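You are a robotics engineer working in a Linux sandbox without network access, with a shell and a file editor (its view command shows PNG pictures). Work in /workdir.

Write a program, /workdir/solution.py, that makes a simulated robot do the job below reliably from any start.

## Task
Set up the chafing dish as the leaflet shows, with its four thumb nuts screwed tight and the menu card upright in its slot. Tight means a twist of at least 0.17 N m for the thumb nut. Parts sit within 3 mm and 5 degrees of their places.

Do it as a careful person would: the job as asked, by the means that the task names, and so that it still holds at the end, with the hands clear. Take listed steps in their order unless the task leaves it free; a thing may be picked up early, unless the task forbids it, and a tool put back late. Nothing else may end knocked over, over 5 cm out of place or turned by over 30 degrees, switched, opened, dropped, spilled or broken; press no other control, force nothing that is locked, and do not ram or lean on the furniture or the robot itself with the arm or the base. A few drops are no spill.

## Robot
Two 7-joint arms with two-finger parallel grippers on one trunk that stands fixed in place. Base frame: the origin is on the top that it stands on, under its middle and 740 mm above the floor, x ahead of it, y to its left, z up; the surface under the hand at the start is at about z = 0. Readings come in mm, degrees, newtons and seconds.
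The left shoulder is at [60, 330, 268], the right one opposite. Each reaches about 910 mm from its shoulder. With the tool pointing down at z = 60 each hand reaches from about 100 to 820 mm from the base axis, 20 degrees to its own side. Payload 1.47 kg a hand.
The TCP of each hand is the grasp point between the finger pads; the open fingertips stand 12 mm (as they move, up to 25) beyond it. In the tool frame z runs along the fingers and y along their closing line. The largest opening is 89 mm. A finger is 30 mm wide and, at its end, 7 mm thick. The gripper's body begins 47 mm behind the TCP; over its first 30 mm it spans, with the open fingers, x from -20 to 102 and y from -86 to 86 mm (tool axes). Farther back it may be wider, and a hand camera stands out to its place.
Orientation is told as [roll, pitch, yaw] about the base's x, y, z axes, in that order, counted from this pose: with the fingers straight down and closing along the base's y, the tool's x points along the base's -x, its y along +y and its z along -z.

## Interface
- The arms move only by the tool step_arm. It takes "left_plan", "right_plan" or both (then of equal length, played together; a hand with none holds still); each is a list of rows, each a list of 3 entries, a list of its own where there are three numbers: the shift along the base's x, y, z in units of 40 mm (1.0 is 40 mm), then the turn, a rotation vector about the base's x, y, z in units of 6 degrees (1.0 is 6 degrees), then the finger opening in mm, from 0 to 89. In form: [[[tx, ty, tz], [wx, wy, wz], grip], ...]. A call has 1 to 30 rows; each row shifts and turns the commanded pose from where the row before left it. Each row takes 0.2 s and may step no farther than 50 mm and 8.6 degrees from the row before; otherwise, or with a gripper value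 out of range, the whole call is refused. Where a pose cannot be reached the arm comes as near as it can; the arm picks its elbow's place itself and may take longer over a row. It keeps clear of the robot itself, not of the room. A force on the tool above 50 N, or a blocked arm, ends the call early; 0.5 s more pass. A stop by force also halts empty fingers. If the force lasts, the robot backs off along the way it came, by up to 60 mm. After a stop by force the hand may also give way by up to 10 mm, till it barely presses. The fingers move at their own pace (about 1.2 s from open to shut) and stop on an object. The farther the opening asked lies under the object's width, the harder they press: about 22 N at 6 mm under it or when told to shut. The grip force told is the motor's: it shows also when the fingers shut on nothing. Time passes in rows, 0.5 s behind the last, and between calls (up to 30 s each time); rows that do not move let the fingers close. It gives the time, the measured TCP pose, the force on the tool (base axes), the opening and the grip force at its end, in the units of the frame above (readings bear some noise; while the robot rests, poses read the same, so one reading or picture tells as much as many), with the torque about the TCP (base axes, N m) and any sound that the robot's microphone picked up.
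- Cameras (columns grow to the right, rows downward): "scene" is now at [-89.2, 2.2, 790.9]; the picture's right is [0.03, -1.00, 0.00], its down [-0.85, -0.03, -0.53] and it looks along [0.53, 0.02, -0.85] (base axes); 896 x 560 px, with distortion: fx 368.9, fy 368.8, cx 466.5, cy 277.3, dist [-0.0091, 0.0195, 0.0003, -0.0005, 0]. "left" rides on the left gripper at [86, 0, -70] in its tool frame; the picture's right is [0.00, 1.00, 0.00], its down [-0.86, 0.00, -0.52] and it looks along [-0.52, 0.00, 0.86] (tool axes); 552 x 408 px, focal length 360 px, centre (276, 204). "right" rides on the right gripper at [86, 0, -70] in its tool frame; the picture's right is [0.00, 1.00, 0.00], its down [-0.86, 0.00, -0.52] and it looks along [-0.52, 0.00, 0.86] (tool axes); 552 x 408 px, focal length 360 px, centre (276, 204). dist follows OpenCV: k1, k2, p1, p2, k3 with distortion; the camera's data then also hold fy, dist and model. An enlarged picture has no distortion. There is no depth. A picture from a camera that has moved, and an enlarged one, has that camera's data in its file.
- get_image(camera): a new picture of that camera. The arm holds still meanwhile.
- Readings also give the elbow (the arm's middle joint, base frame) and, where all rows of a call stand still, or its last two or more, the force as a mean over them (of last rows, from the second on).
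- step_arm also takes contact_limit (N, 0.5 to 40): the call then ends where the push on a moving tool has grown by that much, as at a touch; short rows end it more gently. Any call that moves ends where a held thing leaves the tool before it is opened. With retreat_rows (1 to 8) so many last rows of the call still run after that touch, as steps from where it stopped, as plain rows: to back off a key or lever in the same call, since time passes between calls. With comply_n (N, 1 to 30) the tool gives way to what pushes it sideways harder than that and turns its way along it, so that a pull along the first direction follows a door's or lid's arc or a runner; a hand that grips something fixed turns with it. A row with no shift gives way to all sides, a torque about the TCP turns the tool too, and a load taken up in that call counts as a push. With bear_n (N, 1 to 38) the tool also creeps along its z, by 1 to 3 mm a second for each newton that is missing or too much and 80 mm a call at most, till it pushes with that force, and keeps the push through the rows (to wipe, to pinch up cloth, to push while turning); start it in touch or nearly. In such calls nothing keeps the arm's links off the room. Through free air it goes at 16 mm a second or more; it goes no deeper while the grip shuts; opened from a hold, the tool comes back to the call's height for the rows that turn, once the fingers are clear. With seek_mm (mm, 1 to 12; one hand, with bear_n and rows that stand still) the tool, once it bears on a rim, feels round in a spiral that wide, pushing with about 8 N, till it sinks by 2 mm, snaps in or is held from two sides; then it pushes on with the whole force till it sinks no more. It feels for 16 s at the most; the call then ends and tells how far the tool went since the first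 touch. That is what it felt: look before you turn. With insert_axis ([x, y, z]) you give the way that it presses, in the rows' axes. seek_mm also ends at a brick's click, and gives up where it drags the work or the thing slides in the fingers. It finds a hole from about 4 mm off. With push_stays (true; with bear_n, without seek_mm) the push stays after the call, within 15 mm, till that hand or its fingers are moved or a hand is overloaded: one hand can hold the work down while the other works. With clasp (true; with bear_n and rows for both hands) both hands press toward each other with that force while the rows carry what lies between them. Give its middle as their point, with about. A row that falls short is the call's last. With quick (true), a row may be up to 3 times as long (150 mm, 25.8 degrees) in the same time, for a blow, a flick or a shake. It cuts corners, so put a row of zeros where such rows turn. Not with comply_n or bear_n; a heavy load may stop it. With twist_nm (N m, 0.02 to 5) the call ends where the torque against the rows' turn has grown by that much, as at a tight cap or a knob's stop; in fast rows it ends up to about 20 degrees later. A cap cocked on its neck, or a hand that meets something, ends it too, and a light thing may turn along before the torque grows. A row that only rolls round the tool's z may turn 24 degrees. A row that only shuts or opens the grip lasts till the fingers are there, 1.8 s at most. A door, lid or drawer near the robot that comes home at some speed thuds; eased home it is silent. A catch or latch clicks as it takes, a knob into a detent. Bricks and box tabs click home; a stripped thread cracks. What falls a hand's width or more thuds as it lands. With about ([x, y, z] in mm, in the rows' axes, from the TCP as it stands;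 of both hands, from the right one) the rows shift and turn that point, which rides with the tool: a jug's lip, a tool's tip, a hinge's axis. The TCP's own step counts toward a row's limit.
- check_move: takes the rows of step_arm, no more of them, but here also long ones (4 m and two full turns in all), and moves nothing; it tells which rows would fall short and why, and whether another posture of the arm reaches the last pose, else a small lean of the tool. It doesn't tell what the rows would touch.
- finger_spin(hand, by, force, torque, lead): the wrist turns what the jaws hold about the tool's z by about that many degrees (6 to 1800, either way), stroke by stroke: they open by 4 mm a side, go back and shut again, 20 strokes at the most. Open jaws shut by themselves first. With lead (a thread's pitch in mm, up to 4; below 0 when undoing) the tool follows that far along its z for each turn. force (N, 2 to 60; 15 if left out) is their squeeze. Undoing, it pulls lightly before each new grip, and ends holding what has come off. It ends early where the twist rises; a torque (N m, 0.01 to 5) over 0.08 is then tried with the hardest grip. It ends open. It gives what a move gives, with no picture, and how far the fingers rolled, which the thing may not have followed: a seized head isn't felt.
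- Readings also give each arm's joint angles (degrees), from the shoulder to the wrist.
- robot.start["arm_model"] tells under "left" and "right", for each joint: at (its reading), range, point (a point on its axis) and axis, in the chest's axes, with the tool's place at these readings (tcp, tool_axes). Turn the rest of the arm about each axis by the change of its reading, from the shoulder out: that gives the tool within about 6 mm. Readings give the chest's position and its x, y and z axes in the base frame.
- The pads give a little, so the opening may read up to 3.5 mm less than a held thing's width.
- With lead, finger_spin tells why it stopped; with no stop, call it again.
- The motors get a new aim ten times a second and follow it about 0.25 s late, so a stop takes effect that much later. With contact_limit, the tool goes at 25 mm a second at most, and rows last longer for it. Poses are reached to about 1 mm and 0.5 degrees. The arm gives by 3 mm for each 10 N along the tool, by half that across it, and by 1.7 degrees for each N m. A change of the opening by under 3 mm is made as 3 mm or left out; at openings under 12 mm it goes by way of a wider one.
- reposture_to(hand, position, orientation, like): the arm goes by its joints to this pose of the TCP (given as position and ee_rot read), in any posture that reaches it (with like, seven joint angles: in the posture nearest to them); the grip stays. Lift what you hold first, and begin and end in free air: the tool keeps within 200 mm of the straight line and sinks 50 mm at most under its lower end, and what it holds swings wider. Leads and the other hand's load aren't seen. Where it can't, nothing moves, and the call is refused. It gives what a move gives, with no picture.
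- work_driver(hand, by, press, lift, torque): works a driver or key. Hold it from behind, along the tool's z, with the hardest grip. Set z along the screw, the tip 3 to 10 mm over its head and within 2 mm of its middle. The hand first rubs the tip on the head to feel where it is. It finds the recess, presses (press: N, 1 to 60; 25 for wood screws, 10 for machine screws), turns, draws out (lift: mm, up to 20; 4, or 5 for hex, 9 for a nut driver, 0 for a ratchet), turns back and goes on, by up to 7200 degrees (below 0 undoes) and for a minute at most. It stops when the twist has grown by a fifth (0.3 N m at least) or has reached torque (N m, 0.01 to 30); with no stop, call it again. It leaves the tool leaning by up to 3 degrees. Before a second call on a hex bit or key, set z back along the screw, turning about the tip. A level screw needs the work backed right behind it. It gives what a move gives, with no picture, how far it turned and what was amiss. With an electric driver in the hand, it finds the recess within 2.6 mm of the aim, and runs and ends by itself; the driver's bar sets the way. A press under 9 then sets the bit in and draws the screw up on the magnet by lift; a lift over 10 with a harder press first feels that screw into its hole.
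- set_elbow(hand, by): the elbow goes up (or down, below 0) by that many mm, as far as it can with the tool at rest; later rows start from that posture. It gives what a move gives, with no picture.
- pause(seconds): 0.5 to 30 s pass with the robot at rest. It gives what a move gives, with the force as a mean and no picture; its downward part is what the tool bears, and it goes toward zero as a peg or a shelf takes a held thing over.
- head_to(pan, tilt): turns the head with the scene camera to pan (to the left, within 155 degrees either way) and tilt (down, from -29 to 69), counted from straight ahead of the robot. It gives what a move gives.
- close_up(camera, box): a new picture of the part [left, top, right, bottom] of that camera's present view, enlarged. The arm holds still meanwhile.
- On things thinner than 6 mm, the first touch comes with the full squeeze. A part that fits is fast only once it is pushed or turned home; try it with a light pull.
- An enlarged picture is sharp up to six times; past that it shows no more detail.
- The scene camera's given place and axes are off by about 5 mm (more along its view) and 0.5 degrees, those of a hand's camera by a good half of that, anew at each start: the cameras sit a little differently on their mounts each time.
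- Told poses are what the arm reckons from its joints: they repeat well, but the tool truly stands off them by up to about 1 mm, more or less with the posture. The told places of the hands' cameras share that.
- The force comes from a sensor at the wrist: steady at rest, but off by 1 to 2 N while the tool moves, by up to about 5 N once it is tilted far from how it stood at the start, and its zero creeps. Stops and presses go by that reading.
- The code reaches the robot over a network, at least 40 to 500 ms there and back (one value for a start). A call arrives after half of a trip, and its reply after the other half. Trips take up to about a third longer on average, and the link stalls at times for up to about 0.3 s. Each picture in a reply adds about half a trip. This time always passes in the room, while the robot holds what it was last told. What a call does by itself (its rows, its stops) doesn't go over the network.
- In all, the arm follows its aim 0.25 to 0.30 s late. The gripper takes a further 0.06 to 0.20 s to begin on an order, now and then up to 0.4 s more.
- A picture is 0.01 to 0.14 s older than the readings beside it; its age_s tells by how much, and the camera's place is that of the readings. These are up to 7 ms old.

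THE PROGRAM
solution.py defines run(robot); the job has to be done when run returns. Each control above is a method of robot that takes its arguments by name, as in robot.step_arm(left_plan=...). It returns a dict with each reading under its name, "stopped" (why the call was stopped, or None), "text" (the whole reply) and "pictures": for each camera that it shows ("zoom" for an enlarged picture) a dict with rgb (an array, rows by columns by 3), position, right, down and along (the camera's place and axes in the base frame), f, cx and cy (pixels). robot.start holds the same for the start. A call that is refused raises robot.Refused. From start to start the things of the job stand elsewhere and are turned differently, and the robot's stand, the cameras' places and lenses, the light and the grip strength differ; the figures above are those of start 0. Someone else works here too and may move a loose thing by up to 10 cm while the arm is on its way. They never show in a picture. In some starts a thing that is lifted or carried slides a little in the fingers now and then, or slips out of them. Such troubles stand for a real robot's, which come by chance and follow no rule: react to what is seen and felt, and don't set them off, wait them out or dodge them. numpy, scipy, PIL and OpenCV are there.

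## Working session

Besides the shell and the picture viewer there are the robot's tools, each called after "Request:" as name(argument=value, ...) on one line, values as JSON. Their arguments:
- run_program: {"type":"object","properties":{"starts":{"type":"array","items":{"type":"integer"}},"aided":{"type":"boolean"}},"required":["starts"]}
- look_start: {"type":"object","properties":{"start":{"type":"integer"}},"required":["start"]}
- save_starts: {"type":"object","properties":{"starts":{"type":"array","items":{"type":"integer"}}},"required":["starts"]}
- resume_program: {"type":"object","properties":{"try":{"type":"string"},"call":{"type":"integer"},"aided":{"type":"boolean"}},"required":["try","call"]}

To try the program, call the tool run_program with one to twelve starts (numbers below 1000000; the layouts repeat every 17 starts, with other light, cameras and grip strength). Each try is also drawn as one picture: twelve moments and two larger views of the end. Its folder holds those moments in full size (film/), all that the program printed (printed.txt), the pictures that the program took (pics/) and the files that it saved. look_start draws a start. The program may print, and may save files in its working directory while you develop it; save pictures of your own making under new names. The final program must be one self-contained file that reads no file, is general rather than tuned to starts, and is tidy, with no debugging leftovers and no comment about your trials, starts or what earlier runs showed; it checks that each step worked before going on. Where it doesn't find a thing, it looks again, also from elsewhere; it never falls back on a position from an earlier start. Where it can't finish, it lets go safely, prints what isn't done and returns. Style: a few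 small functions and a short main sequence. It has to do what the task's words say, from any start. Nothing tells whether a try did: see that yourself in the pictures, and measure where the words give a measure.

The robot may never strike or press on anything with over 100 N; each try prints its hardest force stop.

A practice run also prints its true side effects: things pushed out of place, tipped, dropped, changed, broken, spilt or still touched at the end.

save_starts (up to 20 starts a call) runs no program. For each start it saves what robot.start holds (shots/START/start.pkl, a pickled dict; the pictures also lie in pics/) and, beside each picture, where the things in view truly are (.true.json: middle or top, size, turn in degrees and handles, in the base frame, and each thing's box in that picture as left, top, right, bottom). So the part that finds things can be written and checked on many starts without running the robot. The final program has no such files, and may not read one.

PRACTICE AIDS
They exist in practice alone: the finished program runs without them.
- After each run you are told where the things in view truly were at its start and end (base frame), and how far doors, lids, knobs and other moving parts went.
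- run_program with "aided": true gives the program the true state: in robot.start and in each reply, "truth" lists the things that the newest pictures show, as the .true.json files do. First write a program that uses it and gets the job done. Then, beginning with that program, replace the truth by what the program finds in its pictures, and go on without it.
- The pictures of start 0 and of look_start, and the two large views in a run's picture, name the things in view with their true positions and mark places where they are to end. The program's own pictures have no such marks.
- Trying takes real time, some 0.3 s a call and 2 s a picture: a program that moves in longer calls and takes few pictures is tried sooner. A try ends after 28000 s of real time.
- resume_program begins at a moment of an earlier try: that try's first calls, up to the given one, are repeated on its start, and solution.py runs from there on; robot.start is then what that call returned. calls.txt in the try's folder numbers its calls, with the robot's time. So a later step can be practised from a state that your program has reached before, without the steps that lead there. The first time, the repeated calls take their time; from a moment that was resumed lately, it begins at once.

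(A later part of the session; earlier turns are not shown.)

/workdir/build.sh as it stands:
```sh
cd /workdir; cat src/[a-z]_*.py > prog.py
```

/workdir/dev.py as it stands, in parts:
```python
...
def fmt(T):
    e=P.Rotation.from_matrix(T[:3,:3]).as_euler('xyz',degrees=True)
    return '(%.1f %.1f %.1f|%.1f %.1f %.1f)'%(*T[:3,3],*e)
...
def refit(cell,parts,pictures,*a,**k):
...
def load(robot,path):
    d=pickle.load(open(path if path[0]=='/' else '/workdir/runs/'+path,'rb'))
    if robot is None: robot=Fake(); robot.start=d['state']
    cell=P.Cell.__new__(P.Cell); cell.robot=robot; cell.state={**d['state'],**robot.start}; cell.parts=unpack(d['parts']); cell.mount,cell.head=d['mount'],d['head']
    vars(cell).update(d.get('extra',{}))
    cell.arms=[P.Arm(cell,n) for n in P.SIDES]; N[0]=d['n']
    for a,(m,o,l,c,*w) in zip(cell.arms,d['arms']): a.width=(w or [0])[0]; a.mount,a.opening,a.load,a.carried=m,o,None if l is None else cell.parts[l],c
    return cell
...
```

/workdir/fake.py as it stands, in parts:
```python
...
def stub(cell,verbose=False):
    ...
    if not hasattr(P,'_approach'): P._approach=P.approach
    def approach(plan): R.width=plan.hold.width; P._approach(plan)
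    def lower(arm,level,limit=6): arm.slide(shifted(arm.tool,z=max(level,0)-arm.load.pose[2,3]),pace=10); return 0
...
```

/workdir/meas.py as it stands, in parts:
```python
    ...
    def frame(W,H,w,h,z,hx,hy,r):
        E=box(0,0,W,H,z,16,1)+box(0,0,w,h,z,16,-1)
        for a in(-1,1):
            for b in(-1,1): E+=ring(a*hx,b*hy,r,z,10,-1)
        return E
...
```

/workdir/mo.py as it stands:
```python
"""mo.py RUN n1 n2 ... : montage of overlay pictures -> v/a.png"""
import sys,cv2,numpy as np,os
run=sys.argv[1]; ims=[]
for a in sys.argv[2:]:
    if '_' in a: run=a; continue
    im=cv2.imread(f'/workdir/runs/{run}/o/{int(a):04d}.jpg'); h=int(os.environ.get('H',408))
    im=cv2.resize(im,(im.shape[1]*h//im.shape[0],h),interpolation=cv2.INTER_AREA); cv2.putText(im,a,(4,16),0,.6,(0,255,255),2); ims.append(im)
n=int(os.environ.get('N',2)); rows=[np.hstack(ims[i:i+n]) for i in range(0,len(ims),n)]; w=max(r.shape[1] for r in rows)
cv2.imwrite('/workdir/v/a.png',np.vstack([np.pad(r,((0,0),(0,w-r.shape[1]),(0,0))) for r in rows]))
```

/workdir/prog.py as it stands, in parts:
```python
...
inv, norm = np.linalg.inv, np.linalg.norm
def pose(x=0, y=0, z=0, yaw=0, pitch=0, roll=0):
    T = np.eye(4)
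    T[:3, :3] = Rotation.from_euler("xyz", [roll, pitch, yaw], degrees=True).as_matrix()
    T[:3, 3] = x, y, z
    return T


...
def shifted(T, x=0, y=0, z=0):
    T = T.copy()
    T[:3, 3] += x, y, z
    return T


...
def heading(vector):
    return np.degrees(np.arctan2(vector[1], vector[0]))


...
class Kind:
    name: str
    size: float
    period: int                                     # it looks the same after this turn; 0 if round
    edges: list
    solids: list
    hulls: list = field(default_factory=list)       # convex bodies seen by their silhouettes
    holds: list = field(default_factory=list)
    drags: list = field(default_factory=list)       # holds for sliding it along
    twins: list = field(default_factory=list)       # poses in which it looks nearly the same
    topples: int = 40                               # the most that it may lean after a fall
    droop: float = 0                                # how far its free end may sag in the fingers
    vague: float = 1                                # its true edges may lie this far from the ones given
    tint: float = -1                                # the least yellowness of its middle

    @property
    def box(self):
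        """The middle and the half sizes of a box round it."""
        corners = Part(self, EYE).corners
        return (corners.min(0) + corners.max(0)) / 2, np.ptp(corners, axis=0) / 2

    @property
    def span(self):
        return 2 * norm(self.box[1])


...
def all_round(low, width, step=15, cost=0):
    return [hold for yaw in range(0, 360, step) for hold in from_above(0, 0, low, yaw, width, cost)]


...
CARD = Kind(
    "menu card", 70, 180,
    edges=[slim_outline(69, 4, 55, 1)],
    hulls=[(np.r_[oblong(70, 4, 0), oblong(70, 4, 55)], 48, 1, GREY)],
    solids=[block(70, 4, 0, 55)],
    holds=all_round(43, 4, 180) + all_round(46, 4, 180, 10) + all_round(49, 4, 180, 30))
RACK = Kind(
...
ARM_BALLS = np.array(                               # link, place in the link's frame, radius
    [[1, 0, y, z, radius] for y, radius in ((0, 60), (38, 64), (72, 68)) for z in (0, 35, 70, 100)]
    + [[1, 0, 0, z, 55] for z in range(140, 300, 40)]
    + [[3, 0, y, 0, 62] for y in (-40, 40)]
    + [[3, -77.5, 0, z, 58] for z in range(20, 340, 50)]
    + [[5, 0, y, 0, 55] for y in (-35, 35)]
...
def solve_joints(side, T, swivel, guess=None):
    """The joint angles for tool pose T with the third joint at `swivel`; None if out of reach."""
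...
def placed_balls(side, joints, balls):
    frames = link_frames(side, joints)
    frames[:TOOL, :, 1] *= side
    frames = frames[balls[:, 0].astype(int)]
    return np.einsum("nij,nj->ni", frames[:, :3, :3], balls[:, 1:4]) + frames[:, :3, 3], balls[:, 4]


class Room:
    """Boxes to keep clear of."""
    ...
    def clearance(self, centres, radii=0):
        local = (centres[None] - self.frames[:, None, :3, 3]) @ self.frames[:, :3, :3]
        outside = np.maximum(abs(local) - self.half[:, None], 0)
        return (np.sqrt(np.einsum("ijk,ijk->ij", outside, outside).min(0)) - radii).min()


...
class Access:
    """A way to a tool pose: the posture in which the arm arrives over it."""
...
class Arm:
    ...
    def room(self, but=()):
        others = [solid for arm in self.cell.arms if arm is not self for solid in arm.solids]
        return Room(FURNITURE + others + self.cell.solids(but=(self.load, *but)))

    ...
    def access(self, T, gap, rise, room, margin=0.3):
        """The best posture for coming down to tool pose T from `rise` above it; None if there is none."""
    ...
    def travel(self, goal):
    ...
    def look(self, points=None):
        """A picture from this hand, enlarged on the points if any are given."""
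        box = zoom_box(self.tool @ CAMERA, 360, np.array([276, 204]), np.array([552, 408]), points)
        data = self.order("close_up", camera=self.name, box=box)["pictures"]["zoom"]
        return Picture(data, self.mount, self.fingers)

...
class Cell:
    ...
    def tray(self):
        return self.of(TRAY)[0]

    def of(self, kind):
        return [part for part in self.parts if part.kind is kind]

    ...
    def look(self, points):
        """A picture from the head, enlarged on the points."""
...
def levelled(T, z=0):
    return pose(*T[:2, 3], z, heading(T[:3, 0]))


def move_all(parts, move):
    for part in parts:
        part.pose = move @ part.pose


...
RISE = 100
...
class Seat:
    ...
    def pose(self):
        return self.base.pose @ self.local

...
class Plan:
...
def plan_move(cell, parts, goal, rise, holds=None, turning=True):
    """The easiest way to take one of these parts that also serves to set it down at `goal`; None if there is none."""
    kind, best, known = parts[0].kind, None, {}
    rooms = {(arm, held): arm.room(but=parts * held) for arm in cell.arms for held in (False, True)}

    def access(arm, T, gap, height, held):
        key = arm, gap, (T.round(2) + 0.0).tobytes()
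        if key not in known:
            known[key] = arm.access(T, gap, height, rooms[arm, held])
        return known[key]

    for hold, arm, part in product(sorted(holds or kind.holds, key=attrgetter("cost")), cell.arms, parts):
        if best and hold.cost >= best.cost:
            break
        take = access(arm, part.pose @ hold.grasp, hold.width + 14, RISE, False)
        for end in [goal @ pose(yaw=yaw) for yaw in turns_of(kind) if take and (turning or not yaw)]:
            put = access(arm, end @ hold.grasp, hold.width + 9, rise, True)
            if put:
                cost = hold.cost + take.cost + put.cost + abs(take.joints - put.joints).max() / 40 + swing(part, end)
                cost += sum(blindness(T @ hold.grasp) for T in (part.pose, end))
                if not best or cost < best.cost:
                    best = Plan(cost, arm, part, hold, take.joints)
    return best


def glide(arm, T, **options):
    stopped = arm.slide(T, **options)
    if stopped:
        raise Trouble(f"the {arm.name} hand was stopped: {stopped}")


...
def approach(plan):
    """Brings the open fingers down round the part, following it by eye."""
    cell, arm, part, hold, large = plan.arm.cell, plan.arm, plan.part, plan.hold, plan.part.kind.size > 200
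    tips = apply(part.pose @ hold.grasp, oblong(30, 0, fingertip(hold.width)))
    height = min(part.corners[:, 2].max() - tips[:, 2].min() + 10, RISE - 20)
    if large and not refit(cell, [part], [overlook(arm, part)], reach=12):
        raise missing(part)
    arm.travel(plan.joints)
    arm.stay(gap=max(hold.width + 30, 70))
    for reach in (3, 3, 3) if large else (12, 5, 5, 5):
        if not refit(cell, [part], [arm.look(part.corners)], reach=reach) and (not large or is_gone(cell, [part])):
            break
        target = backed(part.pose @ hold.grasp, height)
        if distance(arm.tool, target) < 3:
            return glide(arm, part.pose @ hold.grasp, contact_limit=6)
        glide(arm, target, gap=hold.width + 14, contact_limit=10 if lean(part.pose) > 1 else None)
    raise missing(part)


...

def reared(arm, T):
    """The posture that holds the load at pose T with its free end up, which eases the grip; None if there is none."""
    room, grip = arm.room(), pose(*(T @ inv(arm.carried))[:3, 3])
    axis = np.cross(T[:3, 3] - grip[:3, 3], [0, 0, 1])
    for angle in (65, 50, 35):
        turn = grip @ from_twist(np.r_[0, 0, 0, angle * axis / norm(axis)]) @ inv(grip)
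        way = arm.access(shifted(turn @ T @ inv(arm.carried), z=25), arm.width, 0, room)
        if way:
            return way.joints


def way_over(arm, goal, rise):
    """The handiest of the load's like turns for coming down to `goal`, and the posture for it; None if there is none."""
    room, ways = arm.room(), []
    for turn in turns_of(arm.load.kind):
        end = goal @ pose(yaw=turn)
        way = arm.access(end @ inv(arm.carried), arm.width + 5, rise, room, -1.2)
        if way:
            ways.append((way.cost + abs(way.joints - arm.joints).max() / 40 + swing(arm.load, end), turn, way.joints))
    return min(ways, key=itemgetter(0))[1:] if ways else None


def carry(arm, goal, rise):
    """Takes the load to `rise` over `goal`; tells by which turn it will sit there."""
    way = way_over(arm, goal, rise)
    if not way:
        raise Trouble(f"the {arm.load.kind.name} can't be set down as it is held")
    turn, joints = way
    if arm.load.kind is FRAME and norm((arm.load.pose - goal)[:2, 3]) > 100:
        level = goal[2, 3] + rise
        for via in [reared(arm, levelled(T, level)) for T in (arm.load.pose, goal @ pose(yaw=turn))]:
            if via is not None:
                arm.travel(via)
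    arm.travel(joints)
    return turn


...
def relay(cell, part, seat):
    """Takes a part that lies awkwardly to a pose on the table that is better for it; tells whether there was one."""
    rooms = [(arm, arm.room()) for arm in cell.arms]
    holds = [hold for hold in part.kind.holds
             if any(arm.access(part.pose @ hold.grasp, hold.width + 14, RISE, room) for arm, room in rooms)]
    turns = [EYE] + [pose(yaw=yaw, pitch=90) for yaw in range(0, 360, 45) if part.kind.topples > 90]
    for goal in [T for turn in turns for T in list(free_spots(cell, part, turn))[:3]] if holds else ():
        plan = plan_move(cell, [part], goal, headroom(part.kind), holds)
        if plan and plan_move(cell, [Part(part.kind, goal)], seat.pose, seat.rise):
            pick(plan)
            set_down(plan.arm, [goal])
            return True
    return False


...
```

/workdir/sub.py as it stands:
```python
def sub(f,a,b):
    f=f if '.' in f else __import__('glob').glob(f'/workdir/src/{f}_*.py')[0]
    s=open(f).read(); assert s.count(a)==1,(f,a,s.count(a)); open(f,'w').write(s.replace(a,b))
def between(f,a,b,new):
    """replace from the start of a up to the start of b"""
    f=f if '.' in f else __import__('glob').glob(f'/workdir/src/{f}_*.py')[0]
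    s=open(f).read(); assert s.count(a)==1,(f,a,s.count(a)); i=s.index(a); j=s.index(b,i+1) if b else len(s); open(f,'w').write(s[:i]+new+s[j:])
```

```bash
cd /workdir && export OMP_NUM_THREADS=1 && cat > t1.py <<'E'
import dev,prog as P,numpy as np,glob,re
cell=dev.load(None,'031_start108/s/frame.pkl')
for p in cell.parts: print(p.kind.name,dev.fmt(p.pose),end='; ')
arm=cell.arms[1]
def rep(cell,arm,j):
    c,r=P.placed_balls(arm.side,np.array(j,float),P.ARM_BALLS)
    out=[]
    for name,s in [('furn',P.FURNITURE)]+[(p.kind.name,p.solids) for p in cell.parts]:
        d=[P.Room(s).clearance(c[i:i+1],r[i]) for i in range(len(c))]; i=np.argmin(d)
        out.append((round(d[i],1),name,P.ARM_BALLS[i].tolist()))
    return sorted(out)[:2]
print(); print(rep(cell,arm,[38,48,-40,84,75,45,-79]))
for z in (50.5,31.3):
    T=P.pose(775.2,-168,z,-136.6,36.1,0)@P.DOWN
    j=P.solve_joints(1,T,-40,np.array([38,48,-40,84,75,45,-79.])); print(j.round(),rep(cell,arm,j))
E
python t1.py; grep -l LEANT runs/0{2,3}*/log.txt; grep -n "^23[5-8]" runs/031_start108/calls.txt | cut -c1-250
```

```text
burner tray (531.8 -100.7 0.0|0.0 -0.0 133.5); leaflet (309.9 -337.9 0.0|0.0 0.0 132.4); rack (658.2 21.2 0.0|0.0 0.0 126.2); menu card (602.1 97.8 5.0|0.0 0.0 126.2); leg (582.5 -241.4 12.0|0.0 -0.0 133.5); leg (669.6 -158.9 12.0|0.0 -0.0 133.5); leg (481.1 40.0 12.0|0.0 0.0 43.5); leg (394.0 -42.5 12.0|0.0 0.0 43.5); pan frame (865.3 -259.0 0.0|0.0 0.0 133.6); water pan (691.2 -372.3 0.0|0.0 0.0 135.8); food dish (290.4 7.8 0.0|0.0 0.0 39.5); food dish (119.3 77.8 0.0|0.0 0.0 44.7); dish lid (383.1 120.7 0.0|0.0 0.0 39.1); dish lid (222.3 260.9 0.0|0.0 0.0 24.1); fuel can (494.0 -60.8 12.0|0.0 0.0 -1.5); fuel can (569.6 -140.6 12.0|0.0 0.0 -1.5); thumb nut (547.9 188.1 -0.0|-0.0 -0.0 0.0);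 thumb nut (461.7 194.5 -0.0|-0.0 -0.0 -0.0); thumb nut (512.1 233.1 -0.0|-0.0 -0.0 0.0); thumb nut (487.8 153.8 -0.0|0.0 0.0 -0.0); 
[(np.float64(20.3), 'leaflet', [1.0, 0.0, 72.0, 70.0, 68.0]), (np.float64(45.0), 'furn', [1.0, 0.0, 72.0, 0.0, 68.0])]
[ 37.  58. -40.  81.  86.  44. -87.] [(np.float64(4.0), 'leaflet', [1.0, 0.0, 72.0, 100.0, 68.0]), (np.float64(35.2), 'leg', [5.0, -76.0, 0.0, 90.0, 55.0])]
[ 37.  60. -40.  81.  89.  43. -88.] [(np.float64(-0.1), 'leaflet', [1.0, 0.0, 72.0, 100.0, 68.0]), (np.float64(21.7), 'leg', [5.0, 0.0, -35.0, 0.0, 55.0])]
runs/021_start4/log.txt
runs/025_start40/log.txt
runs/025_start41/log.txt
runs/026_start57/log.txt
runs/031_start108/log.txt
235:235 377.0 s close_up
236:236 378.5 s step_arm
237:237 380.5 s step_arm
238:238 383.0 s step_arm
```

View /workdir/runs/031_start108/film.png

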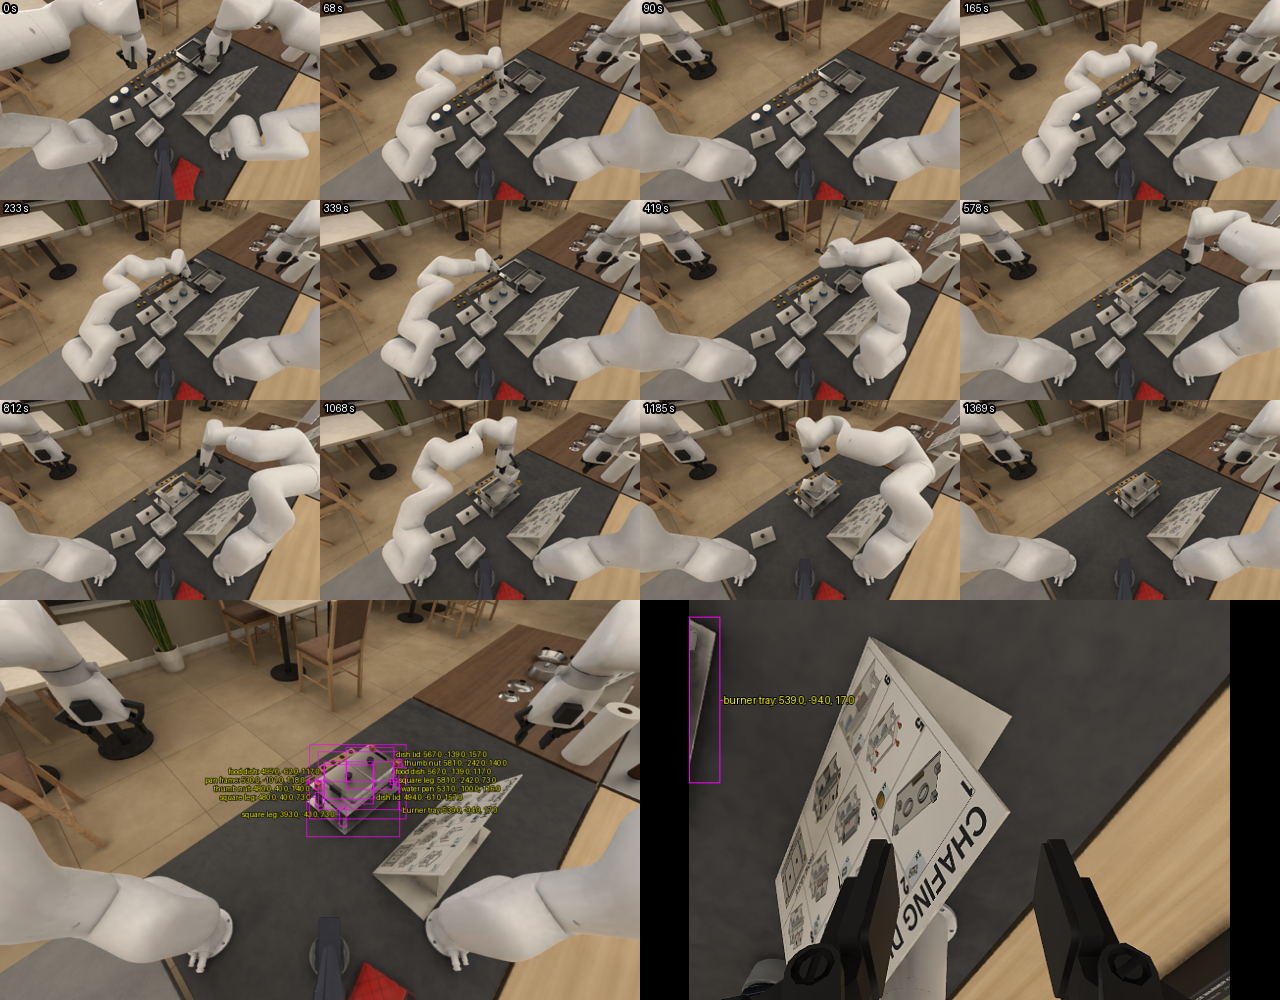

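```bash
cd /workdir && export OMP_NUM_THREADS=1 && cat > t1.py <<'E'
import dev,prog as P,numpy as np,glob,re
cell=dev.load(None,'031_start108/s/failed.pkl')
for p in cell.of(P.NUT): print(dev.fmt(p.pose),dev.fmt(P.inv(cell.tray.pose)@p.pose),p.base and p.base.kind.name)
E
python t1.py; grep -n "thumb nut" runs/031_start108/log.txt | grep -v MAKE | sed -n 8,24p | cut -c1-170; ls runs/031_start108/o/*.jpg | sed 's/.*\///;s/.jpg//' | awk '$1>340 && $1<445' | tr '\n' ' '; ls runs/031_start103/o/*.jpg | sed 's/.*\///;s/.jpg//' | awk '$1>580 && $1<700' | tr '\n' ' '
```

```text
(581.4 -241.3 124.0|-0.0 0.0 -46.5) (-137.0 60.0 124.0|0.0 0.0 180.0) pan frame
(668.4 -158.7 124.0|-0.0 0.0 -46.5) (-137.0 -60.0 124.0|0.0 0.0 180.0) pan frame
(479.7 40.0 124.0|0.0 0.0 -1.5) (137.0 -60.0 124.0|0.0 0.0 -135.0) pan frame
(659.5 -57.2 0.0|-0.0 -0.0 -15.0) (-57.3 -123.4 0.0|-0.0 -0.0 -148.5) None
94:   fit thumb nut 1 OK q0.74 n32 (461.7 194.5 -0.0|-0.0 -0.0 -0.0) d [-1.27 -1.07 -0.  ] [0. 0. 0.] err[-49.3 -35.5  -0.5] yaw-0.0 tilt0 0.1s
96:   fit thumb nut 1 OK q0.69 n32 (512.1 233.1 -0.0|-0.0 -0.0 0.0) d [-1.79 -1.01 -0.  ] [0. 0. 0.] err[ 1.1  3.1 -0.5] yaw0.0 tilt0 0.1s
98:   fit thumb nut 1 OK q0.69 n32 (487.8 153.8 -0.0|0.0 0.0 -0.0) d [ 0.65 -0.48 -0.  ] [0. 0. 0.] err[-59.2 -31.2  -0.5] yaw-0.0 tilt0 0.1s
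162:   fit thumb nut 1 OK q0.69 n32 (547.9 188.1 -0.0|-0.0 -0.0 0.0) d [-0.35  0.21 -0.  ] [0. 0. 0.] err[ 0.9  3.1 -0.5] yaw0.0 tilt0 0.1s
673:== PLAN thumb nut right 16 (-1.8 -1.0 30.0|0.0 12.0 -150.0) [50. 31.  0. 94. -6. 44. 23.] 5.0
679:   fit thumb nut 1 OK q0.91 n32 (486.7 151.3 -0.0|0.0 0.0 -0.0) d [-1.01 -2.52 -0.  ] [0. 0. 0.] err[-60.3 -33.7  -0.5] yaw-0.0 tilt0 0.0s
683:   fit thumb nut 1 OK q0.89 n32 (485.8 150.4 0.0|0.0 0.0 -0.0) d [-0.9  -0.87  0.  ] [0. 0. 0.] err[-61.2 -34.6  -0.5] yaw-0.0 tilt0 0.0s
689:   fit thumb nut 1 OK q0.74 n32 (486.7 149.7 -0.0|-0.0 -0.0 0.0) d [ 0.84 -0.69 -0.  ] [-0.02 -0.01  0.  ] err[-60.3 -35.3  -0.5] yaw0.0 tilt0 0.1s
698:== INJECT thumb nut (668.7 -161.2 193.3|-1.4 -0.5 -12.3)
705:== PLACES thumb nut lost [ 669. -161.   10.] [[538, -240, 10], [493, -188, 115], [672, 19, 10], [543, 185, 10], [467, 155, 10], [425, -472, 175], [507, 229, 10]] trut
792:   detect thumb nut [ 539.  799. -291.  -31.] ['(671.6 -52.7 0.0|0.0 0.0 -0.0)'] 0.2s
798:== PLAN thumb nut right 18 (-1.5 -1.5 30.0|0.0 12.0 -135.0) [53. 34.  0. 90. -2. 44. 10.] 3.5
804:   fit thumb nut 1 OK q0.89 n32 (461.2 191.8 0.0|0.0 0.0 0.0) d [-0.54 -2.71  0.  ] [0. 0. 0.] err[-49.8 -38.2  -0.5] yaw0.0 tilt0 0.0s
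808:   fit thumb nut 1 OK q0.91 n32 (460.7 191.4 0.0|0.0 -0.0 -0.0) d [-0.54 -0.38  0.  ] [0. 0. 0.] err[-50.3 -38.6  -0.5] yaw-0.0 tilt0 0.0s
814:   fit thumb nut 1 OK q0.74 n32 (461.2 190.8 -0.0|0.0 0.0 -0.0) d [ 0.57 -0.6  -0.  ] [ 0.  0. -0.] err[-49.8 -39.2  -0.5] yaw-0.0 tilt0 0.0s
825:   load thumb nut OK q0.91 n32 q0.18 n19 (669.0 -160.1 193.2|0.0 0.1 -31.5) d [ 0. -0.  0.] [0. 0. 0.] err[ 122.1 -345.2  192.7] yaw-0.5 tilt0 vs0
832:   load thumb nut OK q0.86 n32 q0.27 n19 (669.2 -159.5 152.6|-0.4 -2.2 -31.5) d [ 0.9 -0.5  2. ] [-1.5 -1.8 -0. ] err[ 121.9 -344.2  152.1] yaw-0.5 tilt0 vs2
0344 0345 0347 0351 0354 0357 0359 0362 0364 0366 0368 0371 0373 0376 0378 0381 0383 0385 0390 0394 0395 0396 0400 0402 0405 0409 0410 0411 0413 0414 0415 0427 0429 0434 0435 0440 0442 0585 0586 0587 0590 0592 0595 0598 0600 0602 0605 0608 0611 0614 0616 0618 0619 0622 0625 0628 0630 0632 0634 0636 0639 0641 0644 0646 0649 0651 0654 0656 0661 0664 0666 0671 0676 0681 0683 0684 0687 0690 0692 0694 0696 0698 0699 
```

```bash
cd /workdir && cat src/c_vision.py
```

```text
# ---------------------------------------------------------------- seeing

ON_TABLE = np.array([30, 30, 0.01, 0.01, 0.01, 15])
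NEAR = np.array([3, 3, 0.01, 0.01, 0.01, 1])
STILL = NEAR / 3
ROUGH = np.array([30, 30, 4, 0.5, 0.5, 15])
ANY_WAY = np.array([15, 15, 15, 10, 10, 10])
FIXED = np.full(6, 1e-4)
QUALITY = attrgetter("quality")


def blocked(points, eye, solids):
    """Which points are hidden from the eye by these boxes."""
    if not solids:
        return np.zeros(len(points), bool)
    frames, half = np.array([s[0] for s in solids]), np.array([s[1] for s in solids])[..., None] - 0.6
    back = frames[:, :3, :3].transpose(0, 2, 1)
    start, ray = back @ (points.T - frames[:, :3, 3:]), back @ (eye - points).T + 1e-9
    a, b = (-half - start) / ray, (half - start) / ray
    enter, leave = np.minimum(a, b).max(1), np.maximum(a, b).min(1)
    return ((enter < leave) & (enter > 0) & (enter < 1)).any(0)


class Picture:
    """An undistorted picture, as a grey and a yellowness channel, with its camera."""

    def __init__(self, data, mount=EYE, fingers=()):
        self.told = from_axes(data["right"], data["down"], data["along"], data["position"])
        self.pose = self.told @ mount
        self.f, self.centre = data["f"], np.array([data["cx"], data["cy"]])
        self.fingers = list(fingers)
        rgb = data["rgb"].astype("f")
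        smooth = cv2.GaussianBlur(rgb, (0, 0), 1)
        warm, blue = smooth[..., :2].mean(2), smooth[..., 2]
        self.channels = np.array([rgb.mean(2), (warm - blue) / (warm + blue + 12)])
        self.size = np.array(rgb.shape[1::-1])

    def project(self, points):
        local = (points - self.pose[:3, 3]) @ self.pose[:3, :3]
        return local[..., :2] / np.maximum(local[..., 2:], 1) * self.f + self.centre

    def scale(self, points):
        """Pixels to the mm at these points."""
        return self.f / np.maximum((points - self.pose[:3, 3]) @ self.pose[:3, 2], 1)

    def sightline(self, pixel, levels):
        """The points at these levels that show at the pixel."""
        ray = self.pose[:3, :3] @ np.r_[(pixel - self.centre) / self.f, 1]
        return self.pose[:3, 3] + np.outer((levels - self.pose[2, 3]) / ray[2], ray)

    def inside(self, pixels, rim=4):
        return ((pixels > rim) & (pixels < self.size - rim)).all(-1)

    def tint(self, part):
        """The yellowness of the picture where the part's middle is."""
        pixels = self.project((part.corners + 2 * part.corners.mean(0)) / 3).astype(int).clip(0, self.size - 1)
        return np.median(self.channels[YELLOW, pixels[:, 1], pixels[:, 0]])

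    def edges(self, parts, solids=()):
        """The parts' unhidden edge samples: points, pixels, inward normals in the picture, signs, channels."""
        eye, samples = self.pose[:3, 3], []
        for part in parts:
            T, rows = part.pose, np.vstack(part.kind.edges or [np.zeros((0, 8))])
            rows = [rows[~blocked(apply(T, rows[:, :3]), eye, part.solids)]]
            for corners, count, sign, channel in part.kind.hulls:
                order = cv2.convexHull(self.project(apply(T, corners)).astype("f"), clockwise=True, returnPoints=False)
                rows.append(outline(corners[order.ravel()], count, sign, channel))
            rows = np.vstack(rows)
            rows[:, :3], rows[:, 3:6] = apply(T, rows[:, :3]), rows[:, 3:6] @ T[:3, :3].T
            rows[:, 6] *= np.where((T[2, 3] > 6) & (rows[:, 7] == GREY), 0.25, 1)
            others = [solid for other in parts if other is not part for solid in other.solids]
            samples.append(rows[~blocked(rows[:, :3], eye, self.fingers + list(solids) + others)])
        rows = np.vstack(samples)
        pixels = self.project(rows[:, :3])
        along = self.project(rows[:, :3] + rows[:, 3:6]) - pixels
        normals = along[:, ::-1] * [1, -1] / (norm(along, axis=1)[:, None] + 1e-9)
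        return rows[:, :3], pixels, normals, rows[:, 6], rows[:, 7].astype(int)

    def match(self, parts, reach, solids):
        """For each edge sample in view: how far (mm) along its normal the picture shows an edge, if at all."""
        sample = self.edges(parts, solids)
        points, pixels, normals, signs, channels = [a[self.inside(sample[1])] for a in sample]
        if not len(points):
            return points, normals, np.zeros(0), np.zeros(0, bool)
        scale = self.scale(points)
        span = np.clip(reach * scale, 2, 45)[:, None]
        steps = np.arange(-int(span.max() + 3), int(span.max() + 3) + 0.1, 0.5)
        sideways = normals[:, ::-1] * [-1, 1]
        profile = np.zeros((len(points), len(steps)))
        for aside, channel in product((-3, -1.5, 0, 1.5, 3), set(channels)):
            grid = (pixels + aside * sideways - 0.5)[:, None] + steps[:, None] * normals[:, None]
            values = cv2.remap(self.channels[channel], grid.astype("f"), None, cv2.INTER_LINEAR,
                               borderMode=cv2.BORDER_REPLICATE)
            profile += values * (channels == channel)[:, None] / 5
        slope = 2 * gaussian_filter1d(profile, 1.6, axis=1, order=1)
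        slope = slope * signs[:, None] + abs(slope) * (1 - abs(signs[:, None]))
        strength = slope / np.where(channels[:, None] == GREY, 0.03 * (profile + 25), 0.008)
        peak = (slope >= np.roll(slope, 1, 1)) & (slope >= np.roll(slope, -1, 1)) & (abs(steps) <= span)
        merit = peak * (strength > 1) * np.sqrt(np.maximum(slope, 0)) * np.exp(-(steps / span) ** 2)
        i, k = np.arange(len(points)), merit.argmax(1).clip(1, len(steps) - 2)
        before, at, after = slope[i, k - 1], slope[i, k], slope[i, k + 1]
        offset = steps[k] + 0.25 * (before - after) / np.minimum(before - 2 * at + after, -1e-9)
        return points, normals, offset / scale, merit[i, k] > 0

    def direction_maps(self, slack, ignored=()):
        """Edge strength within `slack` pixels, for each channel: 16 directions, then 16 of either sign."""
        maps = []
        for image, floor in ((np.log(self.channels[GREY] + 15), 0.035), (self.channels[YELLOW], 0.02)):
            gy, gx = np.gradient(cv2.GaussianBlur(image, (0, 0), max(0.8, slack / 3)))
            size = np.hypot(gx, gy) + 1e-9
            weight = size ** 2 / (size ** 2 + (floor / max(1, slack / 3)) ** 2)
            kernel = np.ones((2 * round(slack) + 1,) * 2, "u1")
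            signed = []
            for a in np.arange(16) * np.pi / 8:
                facing = ((gx * float(np.cos(a)) + gy * float(np.sin(a))) / size - 0.7).clip(0) / 0.3
                near = cv2.dilate((255 * facing * weight).astype("u1"), kernel)
                signed.append(cv2.blur(near, kernel.shape))
            maps += signed + [np.maximum(signed[k], signed[k - 8]) for k in range(16)]
        blind = np.pad(np.zeros(self.size[::-1] - 2, "u1"), 1, constant_values=1)
        for corners in ignored:
            cv2.fillConvexPoly(blind, cv2.convexHull(self.project(corners).astype("i4")), 1)
        return np.where(blind, np.uint8(60), maps)


@dataclass
class Fit:
    move: np.ndarray
    quality: float                                  # the share of the edge samples in view that the pictures show
    count: int
    mount: np.ndarray


def fit(parts, pictures, spread=ON_TABLE, axes=None, solids=(), reach=6, mount_spread=FIXED):
    """The move, of about `spread` along and about `axes`, that lays the parts' edges on the pictures' edges."""
    axes = pose(*parts[0].pose[:3, 3]) if axes is None else axes
    move, mount = EYE, inv(pictures[0].told) @ pictures[0].pose
    prior, x = 1.0 / np.r_[spread, mount_spread] ** 2, np.zeros(12)
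    if not parts[0].kind.period and lean(parts[0].pose) < 45:
        prior[5] = 1e6
    for span in np.geomspace(reach, parts[0].kind.vague, 7):
        rows, misses, hits, ways = [], [], [], []
        for picture in pictures:
            points, normals, offset, found = picture.match([p.moved(move) for p in parts], span, solids)
            hits.append(found & (abs(offset) < np.maximum(0.7 * span, 1.1 / picture.scale(points))))
            seen = apply(inv(picture.pose), points)
            pull = np.c_[normals, -(normals * seen[:, :2]).sum(1) / seen[:, 2]]
            push = pull @ picture.pose[:3, :3].T @ axes[:3, :3]
            arm = apply(inv(axes), points) - x[:3]
            ways.append(push[:, :2] / (norm(push[:, :2], axis=1)[:, None] + 1e-9))
            rows.append(np.c_[push, np.radians(np.cross(arm, push)), -pull, -np.radians(np.cross(seen, pull))][found])
            misses.append(offset[found])
        J, miss, step = np.vstack(rows), np.concatenate(misses), np.zeros(12)
        for softness in (1, 0.5, 0.3, 0.3):
            weight = 2 / (1 + ((miss - J @ step) / (softness * span)) ** 2) ** 2
            step = np.linalg.solve(J.T * weight @ J + np.diag(prior), J.T @ (weight * miss) - prior * x)
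        x += step
        move = axes @ from_twist(x[:6]) @ inv(axes)
        if mount_spread is not FIXED:
            for picture in pictures:
                picture.pose = picture.told @ mount @ from_twist(x[6:])
    hits, ways = np.concatenate(hits), np.vstack(ways)
    worst = np.linalg.eigvals(np.linalg.solve(ways.T @ ways + 3 * np.eye(2), ways.T * hits @ ways + 1.2 * np.eye(2))).real
    return Fit(move, min(hits.sum() / (len(hits) + 3), 1.6 * worst.min()), len(hits), mount @ from_twist(x[6:]))


def best_fit(best, parts, starts, enough, *arguments):
    """The best of a first fit and those begun at these moves, which are tried until one is good enough."""
    for start in starts:
        if best.quality < enough:
            found = fit([part.moved(start) for part in parts], *arguments)
            found.move = found.move @ start
            best = max(best, found, key=QUALITY)
    return best


def likeness(picture, maps, parts, shifts):
    """How well the picture's edges suit the parts, for each of the shifts."""
    points, _, normals, signs, channels = [a[::1 + len(a) // 80] for a in picture.edges(parts)]
    way = np.round(np.arctan2(normals[:, 1], normals[:, 0]) * 8 / np.pi + 8 * (signs < 0)).astype(int) % 16
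    seen, moves = apply(inv(picture.pose), points).astype("f"), (shifts @ picture.pose[:3, :3]).astype("f")
    x, y, z = seen.T[:, None] + moves.T[..., None]
    u, v = [(a / z.clip(1) * picture.f + int(centre)).clip(0, int(size) - 1).astype(int)
            for a, centre, size in zip((x, y), picture.centre, picture.size)]
    return maps[32 * channels + 16 * (abs(signs) < 1) + way, v, u].sum(1) / (len(points) + 3)


def search(parts, picture, area, count, ignored=()):
    """The likeliest places for a group of parts, given at the origin, within area = (x0, x1, y0, y1)."""
    kind = parts[0].kind
    step = np.clip(kind.size / 25, 2, 10)
    middle = np.array([np.mean(area[:2]), np.mean(area[2:]), 0])
    maps = picture.direction_maps(np.clip(0.6 * step * picture.scale(middle), 1, 9), ignored)
    period = kind.period if lean(parts[0].pose) < 1 else 360
    tile = np.arange(-15, 16) * step
    shifts = np.array(list(product(tile, tile, [0])))
    found, best = [], []
    for x, y in product(*[np.arange(low + tile[-1], high + tile[-1], 31 * step) for low, high in (area[:2], area[2:])]):
        if picture.inside(picture.project(apply(pose(x, y), tile[-1] * oblong(2, 2, 0))), -60).any():
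            for yaw in np.arange(0, period or 1, np.degrees(2 * step / kind.size)):
                score = likeness(picture, maps, [part.moved(pose(x, y, 0, yaw)) for part in parts], shifts)
                found += [(score[i], x + shifts[i, 0], y + shifts[i, 1], yaw) for i in np.argsort(score)[:-40:-1]]
    for _, x, y, yaw in sorted(found, reverse=True)[:3000]:
        if len(best) < count and all(np.hypot(x - a, y - b) > step + 10 or 4 < abs(yaw - c) < period - 4
                                     for a, b, c in best):
            best.append((x, y, yaw))
    return [pose(x, y, 0, yaw) @ twin for x, y, yaw in best for twin in [EYE] + kind.twins]


def attitudes(kind):
    """Turns that cover the ways in which a fallen part may lie."""
    step = np.clip(1500 / kind.span, 8, 20)
    for tilt in np.linspace(0, kind.topples, round(kind.topples / step) + 1):
        spins = kind.period if kind.topples < 90 or not tilt else 0
        for towards in np.linspace(0, 360, int(360 * np.sin(np.radians(tilt)) / step) + 1, endpoint=False):
            for spin in np.arange(0, spins or 1, step):
                yield pose(yaw=towards, pitch=tilt) @ pose(yaw=spin)


def search_anyhow(kind, pictures, point, count=16):
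    """The likeliest poses of a part that lies anyhow on the first picture's line of sight to the point."""
    first, step, centred = pictures[0], max(2.2, kind.span / 30), pose(*-kind.box[0])
    along = first.sightline(first.project(point), np.arange(5, 190, 0.8 * step)) - point
    across = step * np.array(list(product(range(-10, 11), repeat=2))) @ first.pose[:3, :2].T
    maps = [picture.direction_maps(np.clip(0.8 * step * picture.scale(point), 1, 12)) for picture in pictures]
    found, best = [], []
    for turn in attitudes(kind):
        part = Part(kind, pose(*point) @ turn @ centred)
        shifts = (across[np.argsort(likeness(first, maps[0], [part], across))[-10:], None] + along).reshape(-1, 3)
        score = sum(likeness(picture, one, [part], shifts) for picture, one in zip(pictures, maps))
        score *= part.corners[:, 2].min() + shifts[:, 2] > -1.5 * step
        found.append((score.max(), shifted(part.pose, *shifts[score.argmax()])))
    for _, T in sorted(found, key=lambda pair: -pair[0])[:20 * count]:
        corners = Part(kind, T).corners
        if len(best) < count and all(abs(corners - Part(kind, other).corners).max() > 2.5 * step for other in best):
            best.append(T)
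    return [T @ twin for T in best for twin in [EYE] + kind.twins]


def differences(before, after):
    """Where two pictures from the same place differ."""
    grey = np.log((after.channels[GREY] + 20) / (before.channels[GREY] + 20))
    change = abs(grey - np.median(grey)) + 2 * abs(after.channels[YELLOW] - before.channels[YELLOW])
    return cv2.GaussianBlur(change, (0, 0), 1.5) > 0.2
```

```bash
cd /workdir && N=3 H=330 python mo.py 031_start108 344 366 395 && cp v/a.png v/b.png && N=3 H=330 python mo.py 031_start103 586 684 687 && python -c "
import cv2,numpy as np
a,b=cv2.imread('v/a.png'),cv2.imread('v/b.png'); w=max(a.shape[1],b.shape[1])
cv2.imwrite('v/a.png',np.vstack([np.pad(x,((0,0),(0,w-x.shape[1]),(0,0))) for x in (b,a)]))"
```

```text
(no output)
```

View /workdir/v/a.png

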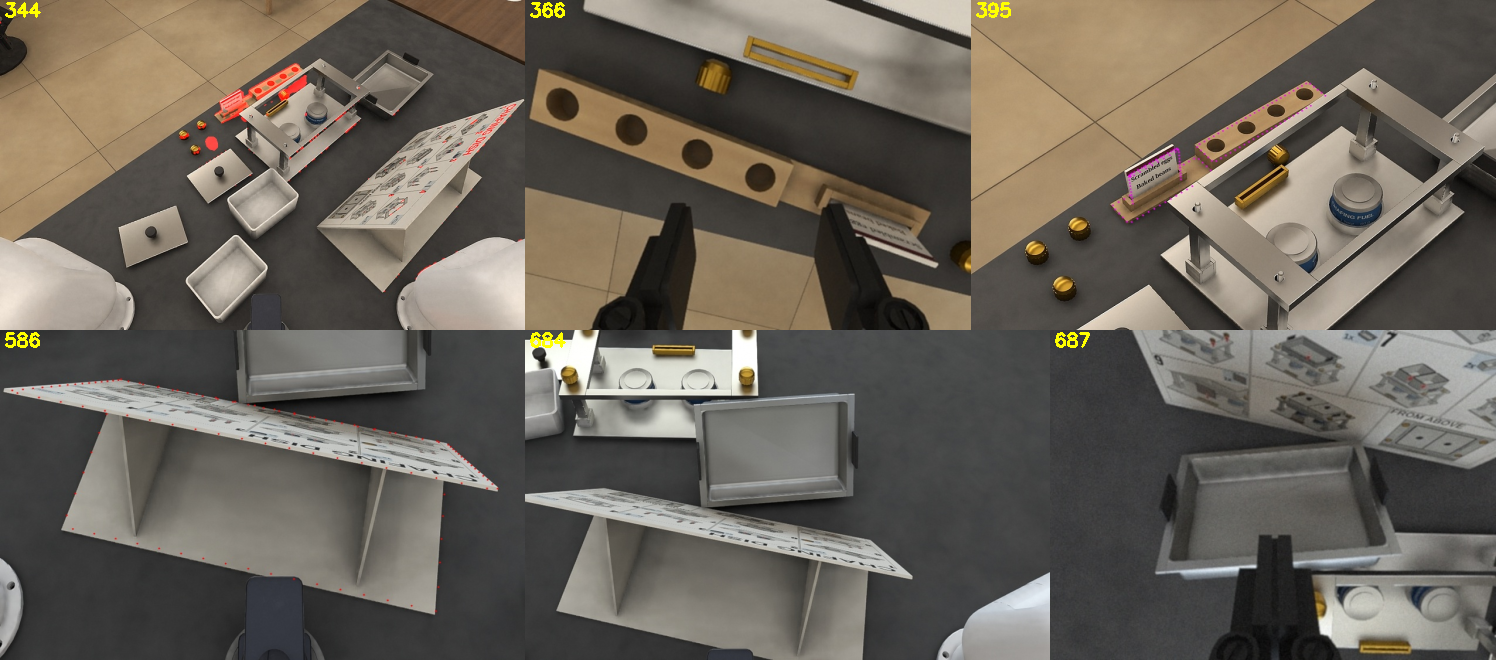

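```bash
cd /workdir && export OMP_NUM_THREADS=1 && cp -r src src_ctx9 && cat sub.py && cat fake.py && cat > e1.py <<'E'
from sub import *
between('g','def reared(arm, T):','def way_over','''def on_edge(arm, T, side):
    """A way to hold the load over pose T with its left (1) or right (-1) side up; None if there is none."""
    grip = pose(*(T @ inv(arm.carried))[:3, 3])
    raised_side = heading(T[:3, 3] - grip[:3, 3]) + 70 * side
    for angle, swung in product((65, 50), (0, 35, 70)):
        turn = grip @ pose(yaw=raised_side - side * swung, pitch=-angle) @ pose(yaw=-raised_side) @ inv(grip)
        way = arm.access(shifted(turn @ T @ inv(arm.carried), z=70), arm.width, 0, arm.room())
        if way:
            return Access(way.cost + swung / 5 - angle, way.joints)


''')
sub('g','''        level = goal[2, 3] + rise
        for via in [reared(arm, levelled(T, level)) for T in (arm.load.pose, goal @ pose(yaw=turn))]:
            if via is not None:
                arm.travel(via)
''','''        ends = [levelled(T, goal[2, 3] + rise) for T in (arm.load.pose, goal @ pose(yaw=turn))]
        pairs = filter(all, ([on_edge(arm, T, side) for T in ends] for side in (1, -1)))
        for via in min(pairs, key=lambda pair: pair[0].cost + pair[1].cost, default=()):
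            arm.travel(via.joints)
''')
sub('g','''    """Takes the load to `rise` over `goal`; tells by which turn it will sit there."""''','''    """Takes the load to `rise` over `goal`, the long frame on its edge; tells by which turn it will sit there."""''')
sub('g','''def approach(plan):''','''def follow(arm, part, reach):
    """Refits the part by the hand's camera; the card, which may lean in its rack, is placed by the rack."""
    guide = part.base if part.kind is CARD and part.base else part
    found = refit(arm.cell, [guide], [arm.look(guide.corners)], reach=reach)
    if found:
        move_all([other for other in arm.cell.parts if other.base is guide], found.move)
    return found


def approach(plan):''')
sub('g','if not refit(cell, [part], [arm.look(part.corners)], reach=reach) and (not large','if not follow(arm, part, reach) and (not large')
sub('g','glide(arm, target, gap=hold.width + 14,','glide(arm, target, gap=hold.width + part.kind.berth,')
sub('g','take = access(arm, part.pose @ hold.grasp, hold.width + 14, RISE, False)','take = access(arm, part.pose @ hold.grasp, hold.width + kind.berth, RISE, False)')
sub('g','arm.access(part.pose @ hold.grasp, hold.width + 14, RISE, room)','arm.access(part.pose @ hold.grasp, hold.width + part.kind.berth, RISE, room)')
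sub('b','''    droop: float = 0 ''','''    berth: float = 14                               # the fingers open by this much more than its width
    droop: float = 0 ''')
sub('b','all_round(49, 4, 180, 30))','all_round(49, 4, 180, 30), berth=30)')
E
python e1.py && sh build.sh
```

```text
def sub(f,a,b):
    f=f if '.' in f else __import__('glob').glob(f'/workdir/src/{f}_*.py')[0]
    s=open(f).read(); assert s.count(a)==1,(f,a,s.count(a)); open(f,'w').write(s.replace(a,b))
def between(f,a,b,new):
    """replace from the start of a up to the start of b"""
    f=f if '.' in f else __import__('glob').glob(f'/workdir/src/{f}_*.py')[0]
    s=open(f).read(); assert s.count(a)==1,(f,a,s.count(a)); i=s.index(a); j=s.index(b,i+1) if b else len(s); open(f,'w').write(s[:i]+new+s[j:])
"""offline: a kinematic stand-in for the robot, with vision stubbed out"""
import dev,lay,sys,time
import prog as P
from prog import *
class Fake:
    Refused=KeyError
    def __init__(s,cell,verbose=False): s.cell=cell; s.v=verbose; s.worst={}; s.n=0; s.path=[]; s.notes=[]
    def put(s,arm,q,gap=None):
        T=link_frames(arm.side,q)[TOOL]
        r={f'{arm.name}_position':T[:3,3],f'{arm.name}_ee_rot':Rotation.from_matrix((T@DOWN)[:3,:3]).as_euler('xyz',degrees=True),f'{arm.name}_joint angles':q,'stopped':None,'time':0}
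        if gap is not None: r[f'{arm.name}_finger_gap']=gap
        s.path.append(T[:3,3]); return r
    def watch(s,arm,q,what):
        c=arm.room().clearance(*placed_balls(arm.side,q,ARM_BALLS))
        if c<s.worst.get('arm',(99,))[0]: s.worst['arm']=(round(c),what)
    def reposture_to(s,hand,position,orientation,like):
        arm=s.cell.arms[hand=='right']; s.n+=1
        for q in np.linspace(arm.joints,like,8): s.watch(arm,q,'travel')
        if s.v: print('   rep',hand,np.round(like),np.round(position),np.round(orientation),arm.load and f'lean{lean(link_frames(arm.side,like)[7]@arm.carried):.0f}')
        return s.put(arm,np.array(like))
    def finger_spin(s,hand,**k): return {'stopped':'torque asked'}
    def step_arm(s,left_plan=None,right_plan=None,about=None,**k):
        arm=s.cell.arms[right_plan is not None]; rows=left_plan or right_plan; q=arm.joints.copy(); T=arm.tool; s.n+=1; stop=None
        for t,w,g in rows:
            T=shifted(from_twist(np.r_[0,0,0,6*np.array(w)])@shifted(T,*-T[:3,3]),*(T[:3,3]+40*np.array(t)))
            for _ in range(20):
                F=link_frames(arm.side,q); miss=np.r_[T[:3,3]-F[7,:3,3],200*np.radians(turn_between(F[7],T))]
                if abs(miss).max()<.02: break
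                ax=np.array([F[i,:3,1] if i%2 else arm.side*F[i,:3,2] for i in range(7)])
                J=np.vstack([np.cross(ax,F[7,:3,3]-F[:7,:3,3]).T,200*ax.T]); d=np.degrees(J.T@np.linalg.solve(J@J.T+np.eye(6),miss))
                q=np.clip(q+d*min(1,5/abs(d).max()),*LIMITS)
            if abs(miss).max()>2 and not stop: stop=1; s.notes.append(f'short{abs(miss).max():.0f}@{sys._getframe(4).f_code.co_name}/{sys._getframe(5).f_code.co_name}')
            s.watch(arm,q,'slide')
        if s.v: print('   step',arm.name,np.round(q),np.round(T[:3,3]),g)
        return s.put(arm,q,g if g else s.width)
def stub(cell,verbose=False):
    R=cell.robot=Fake(cell,verbose)
    class Pic: fingers=[]
    P.Arm.look=P.Cell.look=lambda *a:Pic()
    P.refit=lambda *a,**k:Fit(EYE,1,99,EYE); P.aligned=P.sight=P.check_load=lambda *a,**k:None
    P.review=lambda cell:[setattr(p,'lost',False) for p in cell.parts]; P.complete=lambda *a:None
    if not hasattr(P,'_approach'): P._approach=P.approach
    def approach(plan): R.width=plan.hold.width; P._approach(plan)
    def lower(arm,level,limit=6): arm.slide(shifted(arm.tool,z=max(level,0)-arm.load.pose[2,3]),pace=10); return 0
    P.approach=approach; P.lower=lower
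    if not hasattr(P,'_centre'): P._centre=P.centre
    def centre(cell,seat,part):
        part.pose=shifted(part.pose,1.2,1.2); P._centre(cell,seat,part)
        if part.nudges!=1: R.notes.append(f'nudges{part.nudges}')
    P.centre=centre
    if not hasattr(P,'_ease'): P._ease=P.ease
    def ease(cell,part,shifts,cost):
        c=cost(); r=P._ease(cell,part,shifts,cost)
        if c>37: R.notes.append(f'cost {c:.0f}>{cost():.0f}')
        return r
    P.ease=ease
    if not hasattr(P,'_view'): P._view=P.Arm.viewpoint
    def viewpoint(arm,point,span,*a):
        r=P._view(arm,point,span,*a)
        if r is None and not a: R.notes.append('noview')
        if r is not None and a: R.notes.append(f'side{a[0][0]}')
        return r
    P.Arm.viewpoint=viewpoint
    return R
def whole(i,verbose=None,plans=False):
    cell=lay.load(i); out=[]
    for x,y,_ in np.vstack([circle(r,0,*cell.of(NUT)[0].pose[:2,3]) for r in (50,70,90,120)]):
        if len(cell.of(NUT))<4 and Room(cell.solids()).clearance(np.array([[x,y,10.]]))>38: cell.parts.append(Part(NUT,pose(x,y)))
    R=stub(cell); P.print=lambda *a:R.notes.append(str(a[0])[14:]); dev.log=lambda *a:R.notes.append(' '.join(map(str,a[1:5]))) if a[0]=='== PLAN' and plans else None
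    P.carry=dev._carry; dev.RNG[0]=np.random.default_rng(0)
    def stage(name,f):
        R.worst={}; R.path=[]; R.n=0; R.notes=[]; R.v=name==verbose; t=time.process_time()
        try: f(); P.clear_hands(cell)
        except Trouble as e: R.notes.append(f'FAILED {e}')
        w=R.worst.get('arm',(99,''))
        if w[0]<15 or R.notes or name=='frame': out.append(f"   {name} {w} calls{R.n} {time.process_time()-t:.0f}s {sorted(set(R.notes))[-6:]}")
        return not any('FAILED' in n for n in R.notes)
    stage('tray',lambda:P.set_tray(cell)); n=0
    while (seat:=next(P.open_seats(cell),None)) and n<17 and stage(dev.short(seat.kind),lambda:P.fill(cell,seat)): n+=1
    return '\n'.join([f'{i}: {n}']+out)
if __name__=='__main__':
    from multiprocessing import Pool
    a=sys.argv[1:]
    if a and not a[-1].isdigit(): print(whole(int(a[0]),a[1],True))
    else:
        for l in Pool(2,maxtasksperchild=1).imap(whole,map(int,a or [0,1,3,4,5,6,7,8,9,10,11,12,13,16])): print(l,flush=True)
```

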